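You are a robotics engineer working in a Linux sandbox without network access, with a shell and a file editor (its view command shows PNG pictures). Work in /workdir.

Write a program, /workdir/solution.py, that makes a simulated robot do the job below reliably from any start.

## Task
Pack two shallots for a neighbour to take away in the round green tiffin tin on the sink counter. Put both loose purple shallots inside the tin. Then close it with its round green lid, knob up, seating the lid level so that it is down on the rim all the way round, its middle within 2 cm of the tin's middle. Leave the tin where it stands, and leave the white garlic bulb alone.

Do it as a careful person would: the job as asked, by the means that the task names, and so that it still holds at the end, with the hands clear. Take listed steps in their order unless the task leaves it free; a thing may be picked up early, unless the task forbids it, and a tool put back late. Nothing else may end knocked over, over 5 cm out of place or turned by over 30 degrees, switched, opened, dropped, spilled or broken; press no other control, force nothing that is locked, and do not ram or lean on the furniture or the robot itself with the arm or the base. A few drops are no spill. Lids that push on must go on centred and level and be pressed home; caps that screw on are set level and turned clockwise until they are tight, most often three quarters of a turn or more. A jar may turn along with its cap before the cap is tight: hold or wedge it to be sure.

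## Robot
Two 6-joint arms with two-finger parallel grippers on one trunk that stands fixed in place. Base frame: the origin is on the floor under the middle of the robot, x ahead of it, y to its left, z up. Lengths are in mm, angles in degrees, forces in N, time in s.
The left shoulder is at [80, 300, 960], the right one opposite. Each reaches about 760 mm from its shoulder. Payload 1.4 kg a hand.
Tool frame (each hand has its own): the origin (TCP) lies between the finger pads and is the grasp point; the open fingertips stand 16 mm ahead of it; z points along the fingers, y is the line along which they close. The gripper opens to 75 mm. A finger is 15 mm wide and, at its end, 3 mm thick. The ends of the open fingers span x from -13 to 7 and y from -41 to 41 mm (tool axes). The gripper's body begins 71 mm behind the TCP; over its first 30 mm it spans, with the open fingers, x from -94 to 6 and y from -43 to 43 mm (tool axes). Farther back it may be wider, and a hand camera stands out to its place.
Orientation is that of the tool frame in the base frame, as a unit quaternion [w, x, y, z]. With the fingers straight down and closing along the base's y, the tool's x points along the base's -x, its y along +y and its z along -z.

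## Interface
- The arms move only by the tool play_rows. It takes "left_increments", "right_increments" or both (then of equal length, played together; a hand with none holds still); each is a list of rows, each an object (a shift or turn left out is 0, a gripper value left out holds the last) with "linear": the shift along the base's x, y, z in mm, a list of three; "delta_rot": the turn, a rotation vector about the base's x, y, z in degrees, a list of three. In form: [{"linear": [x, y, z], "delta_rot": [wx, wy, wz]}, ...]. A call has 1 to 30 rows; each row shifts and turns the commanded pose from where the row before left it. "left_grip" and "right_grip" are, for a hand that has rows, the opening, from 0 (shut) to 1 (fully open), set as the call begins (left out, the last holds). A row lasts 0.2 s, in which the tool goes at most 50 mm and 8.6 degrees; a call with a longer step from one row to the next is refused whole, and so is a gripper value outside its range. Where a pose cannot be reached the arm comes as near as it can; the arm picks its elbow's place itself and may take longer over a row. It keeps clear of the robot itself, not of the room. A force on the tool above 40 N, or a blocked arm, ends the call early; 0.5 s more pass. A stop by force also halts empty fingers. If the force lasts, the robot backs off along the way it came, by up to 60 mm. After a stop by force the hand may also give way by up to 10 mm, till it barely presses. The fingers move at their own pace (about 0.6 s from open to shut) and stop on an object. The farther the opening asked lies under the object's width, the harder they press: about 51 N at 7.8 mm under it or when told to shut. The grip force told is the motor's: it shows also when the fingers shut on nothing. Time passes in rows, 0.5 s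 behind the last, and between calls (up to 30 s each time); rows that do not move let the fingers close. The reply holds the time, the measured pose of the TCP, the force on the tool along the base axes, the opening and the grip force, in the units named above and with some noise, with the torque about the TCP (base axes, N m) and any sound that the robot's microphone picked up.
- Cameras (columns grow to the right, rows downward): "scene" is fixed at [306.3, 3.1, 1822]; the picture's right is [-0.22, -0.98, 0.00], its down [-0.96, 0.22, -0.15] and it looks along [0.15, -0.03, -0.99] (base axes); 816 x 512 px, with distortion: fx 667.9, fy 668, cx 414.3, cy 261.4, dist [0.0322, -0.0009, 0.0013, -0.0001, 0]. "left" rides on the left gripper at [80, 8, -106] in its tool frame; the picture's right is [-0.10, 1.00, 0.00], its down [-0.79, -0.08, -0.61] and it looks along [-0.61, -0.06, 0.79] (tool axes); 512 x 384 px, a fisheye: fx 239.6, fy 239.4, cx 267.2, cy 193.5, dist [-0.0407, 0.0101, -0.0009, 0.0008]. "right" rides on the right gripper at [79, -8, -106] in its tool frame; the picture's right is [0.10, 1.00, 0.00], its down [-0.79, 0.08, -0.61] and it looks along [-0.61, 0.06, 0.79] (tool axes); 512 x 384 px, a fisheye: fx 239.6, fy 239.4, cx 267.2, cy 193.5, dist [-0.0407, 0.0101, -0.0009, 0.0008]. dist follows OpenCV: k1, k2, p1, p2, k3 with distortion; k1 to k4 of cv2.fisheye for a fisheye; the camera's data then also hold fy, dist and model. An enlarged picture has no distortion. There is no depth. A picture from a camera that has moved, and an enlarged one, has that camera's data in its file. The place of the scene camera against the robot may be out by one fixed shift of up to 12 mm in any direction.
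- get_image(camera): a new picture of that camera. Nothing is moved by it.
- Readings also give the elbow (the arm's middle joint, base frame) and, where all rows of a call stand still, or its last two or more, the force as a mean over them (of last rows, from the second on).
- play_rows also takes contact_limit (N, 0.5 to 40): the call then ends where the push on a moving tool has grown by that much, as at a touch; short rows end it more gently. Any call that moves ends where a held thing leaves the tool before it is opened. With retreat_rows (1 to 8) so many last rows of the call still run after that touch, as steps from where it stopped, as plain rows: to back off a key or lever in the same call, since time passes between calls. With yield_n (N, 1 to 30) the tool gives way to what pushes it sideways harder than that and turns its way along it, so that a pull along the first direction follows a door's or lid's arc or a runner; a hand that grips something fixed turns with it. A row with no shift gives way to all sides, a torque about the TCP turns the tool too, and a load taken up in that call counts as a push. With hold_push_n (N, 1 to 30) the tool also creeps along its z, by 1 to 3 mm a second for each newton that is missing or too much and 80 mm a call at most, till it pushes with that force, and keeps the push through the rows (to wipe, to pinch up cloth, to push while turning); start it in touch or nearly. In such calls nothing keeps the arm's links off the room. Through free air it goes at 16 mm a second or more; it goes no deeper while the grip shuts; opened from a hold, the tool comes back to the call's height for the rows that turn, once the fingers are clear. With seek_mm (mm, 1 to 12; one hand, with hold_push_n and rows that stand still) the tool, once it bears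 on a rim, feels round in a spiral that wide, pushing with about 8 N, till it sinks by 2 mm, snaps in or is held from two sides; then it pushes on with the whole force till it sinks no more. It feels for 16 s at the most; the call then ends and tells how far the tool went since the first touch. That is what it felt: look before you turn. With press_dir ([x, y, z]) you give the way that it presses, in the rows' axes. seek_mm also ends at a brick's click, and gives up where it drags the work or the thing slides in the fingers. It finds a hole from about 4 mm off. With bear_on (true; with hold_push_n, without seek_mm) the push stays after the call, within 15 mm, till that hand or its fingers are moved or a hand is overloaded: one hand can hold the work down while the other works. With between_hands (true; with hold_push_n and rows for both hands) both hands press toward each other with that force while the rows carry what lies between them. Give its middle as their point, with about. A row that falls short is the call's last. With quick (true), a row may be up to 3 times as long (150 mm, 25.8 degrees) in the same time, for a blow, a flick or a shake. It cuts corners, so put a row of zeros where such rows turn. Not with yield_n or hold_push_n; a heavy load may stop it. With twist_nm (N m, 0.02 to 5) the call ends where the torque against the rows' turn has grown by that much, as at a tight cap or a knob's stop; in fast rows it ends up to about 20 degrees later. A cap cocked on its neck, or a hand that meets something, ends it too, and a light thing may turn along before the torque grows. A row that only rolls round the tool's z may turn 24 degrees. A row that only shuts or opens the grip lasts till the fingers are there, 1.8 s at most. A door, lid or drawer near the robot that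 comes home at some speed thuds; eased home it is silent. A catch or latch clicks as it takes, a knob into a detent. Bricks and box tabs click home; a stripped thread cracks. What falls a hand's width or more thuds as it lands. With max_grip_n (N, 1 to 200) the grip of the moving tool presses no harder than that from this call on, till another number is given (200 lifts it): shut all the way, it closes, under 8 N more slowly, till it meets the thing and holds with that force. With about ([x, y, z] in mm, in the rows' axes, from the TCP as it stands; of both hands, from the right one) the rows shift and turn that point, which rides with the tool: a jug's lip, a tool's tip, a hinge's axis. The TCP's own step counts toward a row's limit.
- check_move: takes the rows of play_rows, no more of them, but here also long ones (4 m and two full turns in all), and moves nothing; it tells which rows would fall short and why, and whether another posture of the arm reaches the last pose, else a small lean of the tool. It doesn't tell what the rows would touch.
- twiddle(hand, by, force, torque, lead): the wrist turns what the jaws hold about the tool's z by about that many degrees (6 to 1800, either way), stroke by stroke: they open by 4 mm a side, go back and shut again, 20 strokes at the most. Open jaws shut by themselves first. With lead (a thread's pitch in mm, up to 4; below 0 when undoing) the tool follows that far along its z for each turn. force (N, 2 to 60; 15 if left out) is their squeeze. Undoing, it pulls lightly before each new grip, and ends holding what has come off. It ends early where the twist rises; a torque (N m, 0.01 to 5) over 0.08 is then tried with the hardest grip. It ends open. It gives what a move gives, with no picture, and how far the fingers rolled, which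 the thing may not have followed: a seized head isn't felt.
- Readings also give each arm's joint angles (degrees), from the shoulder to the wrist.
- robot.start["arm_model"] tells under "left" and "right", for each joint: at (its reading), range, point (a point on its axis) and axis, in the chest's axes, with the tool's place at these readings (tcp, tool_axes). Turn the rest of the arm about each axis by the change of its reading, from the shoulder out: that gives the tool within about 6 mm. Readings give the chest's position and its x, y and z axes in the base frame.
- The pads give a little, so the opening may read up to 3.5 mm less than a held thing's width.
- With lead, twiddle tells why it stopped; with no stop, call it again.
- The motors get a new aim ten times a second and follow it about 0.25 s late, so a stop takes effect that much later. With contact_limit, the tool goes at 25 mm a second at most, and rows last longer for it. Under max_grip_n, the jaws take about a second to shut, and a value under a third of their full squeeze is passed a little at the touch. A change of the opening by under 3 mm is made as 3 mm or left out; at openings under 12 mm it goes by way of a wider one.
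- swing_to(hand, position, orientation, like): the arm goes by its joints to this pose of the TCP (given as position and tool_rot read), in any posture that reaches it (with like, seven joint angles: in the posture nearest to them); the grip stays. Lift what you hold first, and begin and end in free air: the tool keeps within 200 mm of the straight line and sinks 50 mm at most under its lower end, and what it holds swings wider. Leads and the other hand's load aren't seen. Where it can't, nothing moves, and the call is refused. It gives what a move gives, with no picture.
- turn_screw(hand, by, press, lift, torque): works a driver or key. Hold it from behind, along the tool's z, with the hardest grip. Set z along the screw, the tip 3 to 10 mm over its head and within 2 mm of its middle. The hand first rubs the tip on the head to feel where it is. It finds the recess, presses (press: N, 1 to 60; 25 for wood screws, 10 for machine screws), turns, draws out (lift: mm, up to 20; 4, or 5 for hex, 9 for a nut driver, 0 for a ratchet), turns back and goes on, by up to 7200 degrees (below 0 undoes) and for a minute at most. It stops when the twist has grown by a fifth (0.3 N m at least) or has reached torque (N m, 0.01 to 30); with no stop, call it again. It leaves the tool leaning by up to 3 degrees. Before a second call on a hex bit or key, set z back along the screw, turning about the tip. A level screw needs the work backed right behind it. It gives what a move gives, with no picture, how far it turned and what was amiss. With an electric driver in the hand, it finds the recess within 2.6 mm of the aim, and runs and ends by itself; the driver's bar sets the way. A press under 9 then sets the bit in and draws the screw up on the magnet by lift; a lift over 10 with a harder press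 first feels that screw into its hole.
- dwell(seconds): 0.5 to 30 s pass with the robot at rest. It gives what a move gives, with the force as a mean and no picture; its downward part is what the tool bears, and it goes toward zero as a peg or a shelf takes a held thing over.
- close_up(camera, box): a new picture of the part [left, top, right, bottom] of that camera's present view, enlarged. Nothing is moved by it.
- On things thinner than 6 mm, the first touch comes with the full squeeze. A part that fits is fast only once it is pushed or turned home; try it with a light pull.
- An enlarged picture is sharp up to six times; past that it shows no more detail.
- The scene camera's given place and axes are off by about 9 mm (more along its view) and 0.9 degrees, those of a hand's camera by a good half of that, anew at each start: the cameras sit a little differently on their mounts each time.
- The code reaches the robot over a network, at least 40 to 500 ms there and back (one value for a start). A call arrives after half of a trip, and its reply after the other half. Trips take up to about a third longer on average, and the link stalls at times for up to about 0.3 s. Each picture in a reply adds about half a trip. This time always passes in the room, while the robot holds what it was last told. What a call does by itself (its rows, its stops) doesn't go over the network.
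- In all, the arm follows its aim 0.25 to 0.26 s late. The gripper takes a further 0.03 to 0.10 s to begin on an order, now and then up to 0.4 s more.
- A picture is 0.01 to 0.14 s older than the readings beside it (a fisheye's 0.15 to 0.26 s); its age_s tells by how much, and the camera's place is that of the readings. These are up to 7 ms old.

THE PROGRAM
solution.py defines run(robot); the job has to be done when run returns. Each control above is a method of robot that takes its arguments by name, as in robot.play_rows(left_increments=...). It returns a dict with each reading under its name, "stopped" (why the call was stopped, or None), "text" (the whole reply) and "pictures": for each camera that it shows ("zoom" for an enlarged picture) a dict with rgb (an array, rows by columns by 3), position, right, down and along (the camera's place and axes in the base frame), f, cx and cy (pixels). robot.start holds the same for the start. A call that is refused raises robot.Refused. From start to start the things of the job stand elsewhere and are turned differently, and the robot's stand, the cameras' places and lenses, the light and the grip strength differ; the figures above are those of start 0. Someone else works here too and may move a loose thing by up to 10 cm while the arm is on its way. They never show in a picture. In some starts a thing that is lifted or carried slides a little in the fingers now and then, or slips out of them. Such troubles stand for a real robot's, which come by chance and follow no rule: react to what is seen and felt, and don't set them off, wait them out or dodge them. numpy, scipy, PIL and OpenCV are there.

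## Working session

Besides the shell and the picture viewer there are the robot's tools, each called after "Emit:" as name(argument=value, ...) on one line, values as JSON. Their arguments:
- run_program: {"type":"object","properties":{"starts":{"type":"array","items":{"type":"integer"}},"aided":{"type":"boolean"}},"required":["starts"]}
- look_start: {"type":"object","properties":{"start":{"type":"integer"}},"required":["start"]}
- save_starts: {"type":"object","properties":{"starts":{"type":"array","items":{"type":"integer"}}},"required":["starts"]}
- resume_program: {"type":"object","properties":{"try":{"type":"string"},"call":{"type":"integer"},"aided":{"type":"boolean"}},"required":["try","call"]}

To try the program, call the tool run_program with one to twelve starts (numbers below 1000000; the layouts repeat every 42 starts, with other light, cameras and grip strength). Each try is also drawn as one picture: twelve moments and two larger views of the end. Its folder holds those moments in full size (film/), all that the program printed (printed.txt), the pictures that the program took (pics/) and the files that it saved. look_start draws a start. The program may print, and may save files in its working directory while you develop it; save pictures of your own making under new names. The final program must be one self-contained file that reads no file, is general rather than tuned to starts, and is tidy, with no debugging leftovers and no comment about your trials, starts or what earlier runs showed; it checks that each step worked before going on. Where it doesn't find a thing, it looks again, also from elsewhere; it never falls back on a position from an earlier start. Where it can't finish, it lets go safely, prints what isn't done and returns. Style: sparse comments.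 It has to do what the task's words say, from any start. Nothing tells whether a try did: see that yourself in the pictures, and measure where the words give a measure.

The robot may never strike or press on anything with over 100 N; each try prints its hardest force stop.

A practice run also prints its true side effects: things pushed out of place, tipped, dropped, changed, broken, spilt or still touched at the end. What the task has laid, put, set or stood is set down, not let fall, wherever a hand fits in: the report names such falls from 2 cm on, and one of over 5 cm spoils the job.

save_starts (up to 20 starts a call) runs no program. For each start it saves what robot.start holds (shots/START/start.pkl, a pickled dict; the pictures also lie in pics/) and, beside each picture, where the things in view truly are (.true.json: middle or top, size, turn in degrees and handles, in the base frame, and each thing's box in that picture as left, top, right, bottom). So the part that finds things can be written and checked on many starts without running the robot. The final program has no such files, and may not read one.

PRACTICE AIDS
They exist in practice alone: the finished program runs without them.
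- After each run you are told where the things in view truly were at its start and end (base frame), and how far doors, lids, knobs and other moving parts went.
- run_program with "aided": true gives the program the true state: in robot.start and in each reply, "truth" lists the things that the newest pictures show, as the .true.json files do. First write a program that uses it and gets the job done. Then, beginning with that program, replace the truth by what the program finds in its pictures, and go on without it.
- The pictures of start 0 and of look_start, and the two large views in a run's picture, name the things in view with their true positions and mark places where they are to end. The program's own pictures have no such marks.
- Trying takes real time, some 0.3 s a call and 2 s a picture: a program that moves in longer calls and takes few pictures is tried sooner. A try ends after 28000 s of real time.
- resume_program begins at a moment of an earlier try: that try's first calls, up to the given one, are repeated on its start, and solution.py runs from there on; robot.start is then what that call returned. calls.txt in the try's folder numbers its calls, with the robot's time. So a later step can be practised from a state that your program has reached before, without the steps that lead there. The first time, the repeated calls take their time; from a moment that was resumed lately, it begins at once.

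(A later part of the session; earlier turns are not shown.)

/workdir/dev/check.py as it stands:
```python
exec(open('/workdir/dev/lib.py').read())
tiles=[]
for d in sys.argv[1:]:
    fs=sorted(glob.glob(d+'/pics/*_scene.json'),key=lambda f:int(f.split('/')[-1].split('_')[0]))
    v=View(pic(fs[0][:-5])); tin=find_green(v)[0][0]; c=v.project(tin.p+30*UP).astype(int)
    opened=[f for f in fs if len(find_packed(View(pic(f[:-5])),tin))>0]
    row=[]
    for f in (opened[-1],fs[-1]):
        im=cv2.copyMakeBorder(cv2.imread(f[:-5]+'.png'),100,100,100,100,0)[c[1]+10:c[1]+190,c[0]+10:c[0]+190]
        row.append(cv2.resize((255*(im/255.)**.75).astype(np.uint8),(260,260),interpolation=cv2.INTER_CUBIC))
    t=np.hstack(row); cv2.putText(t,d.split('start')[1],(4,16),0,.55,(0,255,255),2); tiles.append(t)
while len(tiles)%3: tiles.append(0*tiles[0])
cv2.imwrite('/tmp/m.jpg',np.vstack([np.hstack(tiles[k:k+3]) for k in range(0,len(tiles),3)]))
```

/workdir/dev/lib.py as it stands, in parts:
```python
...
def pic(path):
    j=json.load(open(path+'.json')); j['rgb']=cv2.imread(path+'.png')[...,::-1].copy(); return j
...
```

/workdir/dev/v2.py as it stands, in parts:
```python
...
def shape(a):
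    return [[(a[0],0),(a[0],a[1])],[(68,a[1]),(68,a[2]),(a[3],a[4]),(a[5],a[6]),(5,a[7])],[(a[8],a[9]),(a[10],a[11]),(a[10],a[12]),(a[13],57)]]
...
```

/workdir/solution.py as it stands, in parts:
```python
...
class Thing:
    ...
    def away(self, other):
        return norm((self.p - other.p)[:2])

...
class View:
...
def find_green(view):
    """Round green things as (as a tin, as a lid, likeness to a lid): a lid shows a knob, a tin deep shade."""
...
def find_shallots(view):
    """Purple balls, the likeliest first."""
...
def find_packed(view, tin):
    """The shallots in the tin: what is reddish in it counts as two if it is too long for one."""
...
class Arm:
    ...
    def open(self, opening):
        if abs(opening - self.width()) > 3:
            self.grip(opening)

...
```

Emit:
run_program(starts=[1032,1033,1034,1035,1036,1037,1038,1039,1040,1041])

```text
start 1032: the program ran to its end; ended at 218 s after 97 calls; force stops 0; side effects: none; picture: runs/021_start1032/film.png
truly, at the start (base frame, mm): shallot middle [658.0, 117.0, 880.0], turned 62.0 degrees; tiffin top [471.0, -41.0, 864.0], turned -150.0 degrees; shallot middle [435.0, -227.0, 881.0], turned -93.0 degrees; tiffin lid middle [431.0, 145.0, 888.0], turned 1.0 degrees; tiffin tin middle [471.0, -41.0, 890.0], turned -150.0 degrees; right stove knob middle [514.0, 353.0, 932.0], turned to -0.0 degrees (shut 0.0, open 160.0); garlic bulb middle [700.0, 30.0, 884.0], turned -90.0 degrees
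truly, at the end (base frame, mm): shallot middle [484.0, -46.0, 884.0], turned 19.0 degrees; tiffin top [471.0, -41.0, 864.0], turned -151.0 degrees; shallot middle [450.0, -37.0, 885.0], turned -115.0 degrees; tiffin lid middle [470.0, -42.0, 943.0], turned -17.0 degrees; tiffin tin middle [471.0, -41.0, 890.0], turned -151.0 degrees; right stove knob middle [514.0, 353.0, 932.0], turned to -0.0 degrees (shut 0.0, open 160.0)
truly, parts that move: right stove knob turns from 0 (shut) to 160 (open) degrees: -0 at the start, -0 to -0 on the way, -0 at the end; left stove knob turns from 0 (shut) to 160 (open) degrees: -0 at the start, -0 to -0 on the way, -0 at the end; right counter curtain fold slides from 0 (shut) to 410 (open) mm: 0 at the start, 0 to 0 on the way, 0 at the end
Done: both shallots are in the tin and the lid is seated.

start 1033: the program ran to its end; ended at 275 s after 110 calls; force stops 0; side effects: none; picture: runs/021_start1033/film.png
truly, at the start (base frame, mm): shallot middle [665.0, 20.0, 880.0], turned 13.0 degrees; tiffin top [490.0, -50.0, 864.0], turned -90.0 degrees; shallot middle [469.0, -168.0, 881.0], turned 109.0 degrees; tiffin lid middle [487.0, 90.0, 888.0], turned -90.0 degrees; tiffin tin middle [490.0, -50.0, 890.0], turned -90.0 degrees; right stove knob middle [564.0, 303.0, 932.0], turned to -0.0 degrees (shut 0.0, open 160.0)
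truly, at the end (base frame, mm): tiffin lid middle [491.0, -52.0, 943.0], turned -122.0 degrees; tiffin tin middle [490.0, -50.0, 890.0], turned -90.0 degrees; right stove knob middle [564.0, 303.0, 932.0], turned to -0.0 degrees (shut 0.0, open 160.0)
truly, parts that move: right stove knob turns from 0 (shut) to 160 (open) degrees: -0 at the start, -0 to -0 on the way, -0 at the end; left stove knob turns from 0 (shut) to 160 (open) degrees: -0 at the start, -0 to -0 on the way, -0 at the end
Trying again: the lid is not where it was.
Done: both shallots are in the tin and the lid is seated.

start 1034: the program ran to its end; ended at 236 s after 109 calls; force stops 0; side effects: none; picture: runs/021_start1034/film.png
truly, at the start (base frame, mm): shallot middle [685.0, 57.0, 880.0], turned 36.0 degrees; tiffin top [540.0, -74.0, 864.0], turned 18.0 degrees; shallot middle [492.0, -274.0, 881.0], turned -71.0 degrees; tiffin lid middle [544.0, 146.0, 888.0], turned -6.0 degrees; tiffin tin middle [540.0, -74.0, 890.0], turned 18.0 degrees; right stove knob middle [614.0, 353.0, 932.0], turned to -0.0 degrees (shut 0.0, open 160.0)
truly, at the end (base frame, mm): tiffin lid middle [540.0, -75.0, 943.0], turned -27.0 degrees; tiffin tin middle [540.0, -74.0, 890.0], turned 18.0 degrees
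truly, parts that move: right stove knob turns from 0 (shut) to 160 (open) degrees: -0 at the start, -0 to -0 on the way, -0 at the end; left stove knob turns from 0 (shut) to 160 (open) degrees: -0 at the start, -0 to -0 on the way, -0 at the end; right counter curtain fold slides from 0 (shut) to 410 (open) mm: 0 at the start, 0 to 0 on the way, 0 at the end
Done: both shallots are in the tin and the lid is seated.

start 1035: the program ran to its end; ended at 274 s after 115 calls; force stops 0; side effects: none; picture: runs/021_start1035/film.png
truly, at the start (base frame, mm): shallot middle [662.0, 66.0, 880.0], turned 163.0 degrees; tiffin top [474.0, -23.0, 864.0], turned 2.0 degrees; shallot middle [506.0, -277.0, 881.0], turned 175.0 degrees; tiffin lid middle [486.0, 167.0, 888.0], turned 84.0 degrees; tiffin tin middle [474.0, -23.0, 890.0], turned 2.0 degrees; right stove knob middle [564.0, 353.0, 932.0], turned to -0.0 degrees (shut 0.0, open 160.0); garlic bulb middle [750.0, 30.0, 884.0], turned -90.0 degrees
truly, at the end (base frame, mm): tiffin lid middle [477.0, -24.0, 943.0], turned 66.0 degrees; tiffin tin middle [474.0, -23.0, 890.0], turned 2.0 degrees; right stove knob middle [564.0, 353.0, 932.0], turned to -0.0 degrees (shut 0.0, open 160.0)
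truly, parts that move: right stove knob turns from 0 (shut) to 160 (open) degrees: -0 at the start, -0 to -0 on the way, -0 at the end; left stove knob turns from 0 (shut) to 160 (open) degrees: -0 at the start, -0 to -0 on the way, -0 at the end; sink tap lever turns from 0 (shut) to 80 (open) degrees: -0 at the start, -0 to -0 on the way, -0 at the end
Trying again: the lid is not where it was.
Done: both shallots are in the tin and the lid is seated.

start 1036: the program ran to its end; ended at 226 s after 94 calls; force stops 0; side effects: none; picture: runs/021_start1036/film.png
truly, at the start (base frame, mm): shallot middle [639.0, -9.0, 880.0], turned -178.0 degrees; tiffin top [502.0, 5.0, 864.0], turned 95.0 degrees; shallot middle [571.0, -112.0, 881.0], turned 96.0 degrees; tiffin lid middle [486.0, 158.0, 888.0], turned -174.0 degrees; tiffin tin middle [502.0, 5.0, 890.0], turned 95.0 degrees; right stove knob middle [564.0, 353.0, 932.0], turned to -0.0 degrees (shut 0.0, open 160.0); garlic bulb middle [750.0, 30.0, 884.0], turned -90.0 degrees
truly, at the end (base frame, mm): tiffin lid middle [501.0, 6.0, 943.0], turned 170.0 degrees; tiffin tin middle [502.0, 5.0, 890.0], turned 95.0 degrees; right stove knob middle [564.0, 353.0, 932.0], turned to -0.0 degrees (shut 0.0, open 160.0)
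truly, parts that move: right stove knob turns from 0 (shut) to 160 (open) degrees: -0 at the start, -0 to -0 on the way, -0 at the end; left stove knob turns from 0 (shut) to 160 (open) degrees: -0 at the start, -0 to -0 on the way, -0 at the end
Done: both shallots are in the tin and the lid is seated.

start 1037: the program ran to its end; ended at 241 s after 103 calls; force stops 0; side effects: none; picture: runs/021_start1037/film.png
truly, at the start (base frame, mm): shallot middle [634.0, 124.0, 880.0], turned -25.0 degrees; tiffin top [440.0, 0.0, 864.0], turned -90.0 degrees; shallot middle [436.0, -109.0, 881.0], turned 55.0 degrees; tiffin lid middle [437.0, 140.0, 888.0], turned -90.0 degrees; tiffin tin middle [440.0, 0.0, 890.0], turned -90.0 degrees; right stove knob middle [514.0, 353.0, 932.0], turned to -0.0 degrees (shut 0.0, open 160.0); garlic bulb middle [700.0, 30.0, 884.0], turned -90.0 degrees
truly, at the end (base frame, mm): shallot middle [422.0, 1.0, 884.0], turned -32.0 degrees; shallot middle [451.0, 7.0, 885.0], turned 36.0 degrees; tiffin lid middle [441.0, 0.0, 943.0], turned -82.0 degrees; tiffin tin middle [440.0, 0.0, 890.0], turned -90.0 degrees; right stove knob middle [514.0, 353.0, 932.0], turned to -0.0 degrees (shut 0.0, open 160.0)
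truly, parts that move: right stove knob turns from 0 (shut) to 160 (open) degrees: -0 at the start, -0 to -0 on the way, -0 at the end; left stove knob turns from 0 (shut) to 160 (open) degrees: -0 at the start, -0 to -0 on the way, -0 at the end
Trying again: the lid is not where it was.
Done: both shallots are in the tin and the lid is seated.

start 1038: the program ran to its end; ended at 206 s after 99 calls; force stops 0; side effects: none; picture: runs/021_start1038/film.png
truly, at the start (base frame, mm): shallot middle [610.0, -26.0, 880.0], turned -58.0 degrees; tiffin top [438.0, -45.0, 864.0], turned 90.0 degrees; shallot middle [455.0, -184.0, 881.0], turned -127.0 degrees; tiffin lid middle [456.0, 113.0, 888.0], turned 9.0 degrees; tiffin tin middle [438.0, -45.0, 890.0], turned 90.0 degrees; garlic bulb middle [700.0, 30.0, 884.0], turned -90.0 degrees
truly, at the end (base frame, mm): tiffin lid middle [440.0, -45.0, 943.0], turned -7.0 degrees; tiffin tin middle [438.0, -45.0, 890.0], turned 90.0 degrees; right stove knob middle [514.0, 353.0, 932.0], turned to -0.0 degrees (shut 0.0, open 160.0)
truly, parts that move: right stove knob turns from 0 (shut) to 160 (open) degrees: -0 at the start, -0 to -0 on the way, -0 at the end; left stove knob turns from 0 (shut) to 160 (open) degrees: -0 at the start, -0 to -0 on the way, -0 at the end; sink tap lever turns from 0 (shut) to 80 (open) degrees: -0 at the start, -0 to -0 on the way, -0 at the end
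Done: both shallots are in the tin and the lid is seated.

start 1039: the program ran to its end; ended at 251 s after 117 calls; force stops 0; side effects: none; picture: runs/021_start1039/film.png
truly, at the start (base frame, mm): shallot middle [604.0, 77.0, 880.0], turned -53.0 degrees; tiffin top [624.0, -29.0, 864.0], turned 4.0 degrees; shallot middle [487.0, -230.0, 881.0], turned 175.0 degrees; tiffin lid middle [487.0, 140.0, 888.0], turned -90.0 degrees; tiffin tin middle [624.0, -29.0, 890.0], turned 4.0 degrees; right stove knob middle [564.0, 353.0, 932.0], turned to -0.0 degrees (shut 0.0, open 160.0); garlic bulb middle [750.0, 30.0, 884.0], turned -90.0 degrees
truly, at the end (base frame, mm): shallot middle [650.0, -43.0, 884.0], turned -24.0 degrees; tiffin top [622.0, -27.0, 864.0], turned 3.0 degrees; shallot middle [630.0, 8.0, 885.0], turned -163.0 degrees; tiffin lid middle [624.0, -26.0, 943.0], turned -107.0 degrees; tiffin tin middle [622.0, -27.0, 890.0], turned 3.0 degrees; right stove knob middle [564.0, 353.0, 932.0], turned to -0.0 degrees (shut 0.0, open 160.0)
truly, parts that move: right stove knob turns from 0 (shut) to 160 (open) degrees: -0 at the start, -0 to -0 on the way, -0 at the end; left stove knob turns from 0 (shut) to 160 (open) degrees: -0 at the start, -0 to -0 on the way, -0 at the end; right counter curtain fold slides from 0 (shut) to 410 (open) mm: 0 at the start, 0 to 0 on the way, 0 at the end
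Trying again: the lid is not where it was.
Done: both shallots are in the tin and the lid is seated.

start 1040: the program ran to its end; ended at 225 s after 95 calls; force stops 0; side effects: none; picture: runs/021_start1040/film.png
truly, at the start (base frame, mm): shallot middle [617.0, 141.0, 880.0], turned -66.0 degrees; tiffin top [480.0, -50.0, 864.0], turned 62.0 degrees; shallot middle [410.0, -206.0, 881.0], turned 37.0 degrees; tiffin lid middle [437.0, 140.0, 888.0], turned -90.0 degrees; tiffin tin middle [480.0, -50.0, 890.0], turned 62.0 degrees; right stove knob middle [514.0, 353.0, 932.0], turned to -0.0 degrees (shut 0.0, open 160.0); garlic bulb middle [700.0, 30.0, 884.0], turned -90.0 degrees
truly, at the end (base frame, mm): tiffin lid middle [480.0, -52.0, 943.0], turned -108.0 degrees; tiffin tin middle [480.0, -50.0, 890.0], turned 62.0 degrees; right stove knob middle [514.0, 353.0, 932.0], turned to -0.0 degrees (shut 0.0, open 160.0)
truly, parts that move: right stove knob turns from 0 (shut) to 160 (open) degrees: -0 at the start, -0 to -0 on the way, -0 at the end; left stove knob turns from 0 (shut) to 160 (open) degrees: -0 at the start, -0 to -0 on the way, -0 at the end; right counter curtain fold slides from 0 (shut) to 410 (open) mm: 0 at the start, 0 to 0 on the way, 0 at the end
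Done: both shallots are in the tin and the lid is seated.

start 1041: the program ran to its end; ended at 207 s after 97 calls; force stops 0; side effects: none; picture: runs/021_start1041/film.png
truly, at the start (base frame, mm): shallot middle [566.0, 79.0, 880.0], turned -53.0 degrees; tiffin top [436.0, -32.0, 864.0], turned 96.0 degrees; shallot middle [545.0, -118.0, 881.0], turned -121.0 degrees; tiffin lid middle [440.0, 124.0, 888.0], turned 80.0 degrees; tiffin tin middle [436.0, -32.0, 890.0], turned 96.0 degrees; right stove knob middle [514.0, 353.0, 932.0], turned to -0.0 degrees (shut 0.0, open 160.0); garlic bulb middle [700.0, 30.0, 884.0], turned -90.0 degrees
truly, at the end (base frame, mm): tiffin lid middle [437.0, -33.0, 943.0], turned 59.0 degrees; tiffin tin middle [436.0, -32.0, 890.0], turned 95.0 degrees; right stove knob middle [514.0, 353.0, 932.0], turned to -0.0 degrees (shut 0.0, open 160.0)
truly, parts that move: right stove knob turns from 0 (shut) to 160 (open) degrees: -0 at the start, -0 to -0 on the way, -0 at the end; left stove knob turns from 0 (shut) to 160 (open) degrees: -0 at the start, -0 to -0 on the way, -0 at the end; sink tap lever turns from 0 (shut) to 80 (open) degrees: -0 at the start, -0 to -0 on the way, -0 at the end
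Done: both shallots are in the tin and the lid is seated.
```

```bash
cd /workdir; python3 dev/check.py runs/019_* runs/020_* runs/021_* && python3 - <<'E'
import cv2,numpy as np
m=cv2.imread('/tmp/m.jpg'); h=m.shape[0]//2
cv2.imwrite('/tmp/m2.jpg',cv2.resize(np.hstack([m[:h],m[h:]]),None,fx=.58,fy=.58,interpolation=cv2.INTER_AREA))
E
python3 - <<'E'
exec(open('/workdir/dev/lib.py').read())
for s in (1023,1029,1033,1035,1037,1039):
    d=glob.glob(f'runs/02*_start{s}')[0]; o=[]
    for f in sorted(glob.glob(d+'/pics/*_scene.json'))[1:]:
        v=View(pic(f[:-5])); g=find_green(v)
        if len(g)==2 and g[0][0].away(g[1][1])>100:
            tin,lid=g[0][0],g[1][1]
            o.append(f"{f.split('/')[-1][:3]}: lid{lid.p[:2].round().astype(int).tolist()} in{len(find_packed(v,tin))} loose{[x.p[:2].round().astype(int).tolist() for x in find_shallots(v) if x.away(tin)>70]}")
    print(s,*o,sep='\n   ')
E
for d in runs/021_start1041 runs/018_start1000; do cmp solution.py $d/solution.py && echo same; done
```

```text
1023
   011: lid[488, 154] in0 loose[[476, -262], [634, 81]]
   053: lid[488, 154] in1 loose[[476, -262]]
   081: lid[488, 154] in2 loose[]
   082: lid[488, 154] in2 loose[]
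   100: lid[478, 152] in2 loose[]
1029
   011: lid[497, 145] in0 loose[[473, -131], [605, 116]]
   049: lid[497, 145] in1 loose[[473, -131]]
   077: lid[497, 145] in2 loose[]
   078: lid[497, 145] in2 loose[]
   094: lid[496, 144] in2 loose[]
1033
   011: lid[501, 82] in0 loose[[484, -176], [678, 9]]
   054: lid[500, 82] in1 loose[[484, -176]]
   083: lid[500, 82] in2 loose[]
   084: lid[501, 82] in2 loose[]
   089: lid[544, 159] in2 loose[]
1035
   011: lid[473, 158] in0 loose[[648, 55], [494, -287]]
   051: lid[473, 158] in1 loose[[496, -288]]
   080: lid[473, 158] in2 loose[]
   081: lid[473, 158] in2 loose[]
   090: lid[525, 130] in2 loose[]
1037
   011: lid[434, 137] in0 loose[[634, 122], [434, -116]]
   048: lid[434, 137] in1 loose[[634, 121]]
   075: lid[434, 137] in2 loose[]
   076: lid[434, 137] in2 loose[]
   081: lid[500, 153] in2 loose[]
1039
   011: lid[495, 127] in0 loose[[614, 64], [500, -248]]
   051: lid[495, 127] in1 loose[[500, -248]]
   081: lid[495, 127] in2 loose[]
   082: lid[495, 127] in2 loose[]
   090: lid[563, 125] in2 loose[]
same
same
```

View /tmp/m2.jpg

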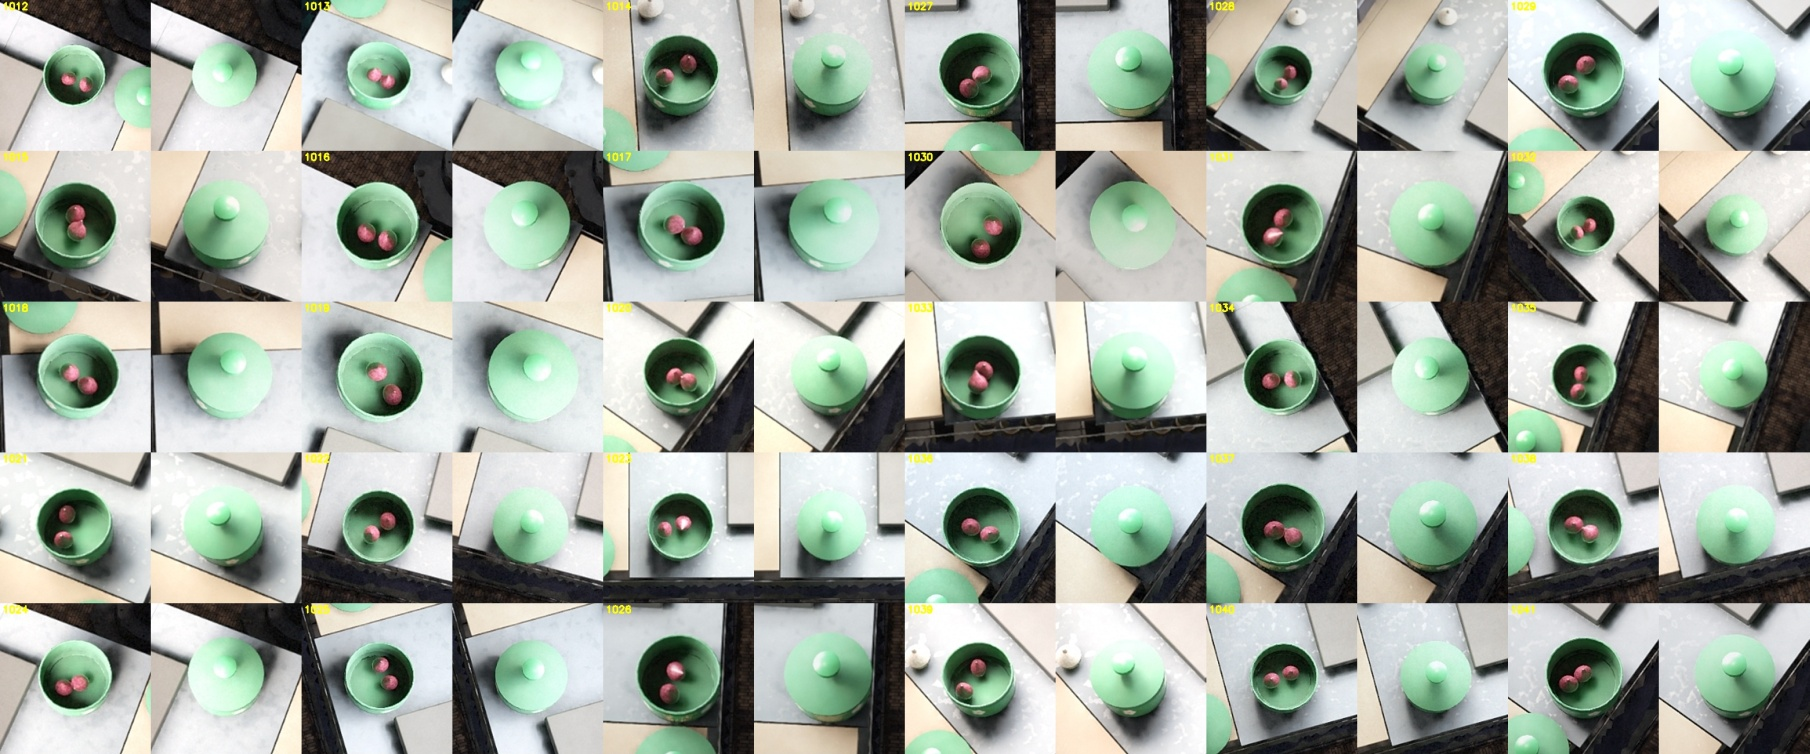

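```bash
cd /workdir && wc -l solution.py && python3 -c "import ast;ast.parse(open('solution.py').read());print('parses')" && grep -nE "open\(|pickle|np\.load|imread|imwrite|truth" solution.py; ls -l --time-style=full-iso solution.py; ls -dt */ | head
```

```text
1338 solution.py
parses
750:    def open(self, opening):
1140:        arm.open(plan.opening)
1149:        arm.open(plan.opening)
1161:            arm.open(plan.opening)
1190:        plan.arm.open(plan.opening)
1214:            arm.open(OPEN)
-rw-r--r-- 1 agent agent 61458 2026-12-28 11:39:50.273689931 +0000 solution.py
runs/
dev/
bak/
src/
shots/
pics/
start0/
```

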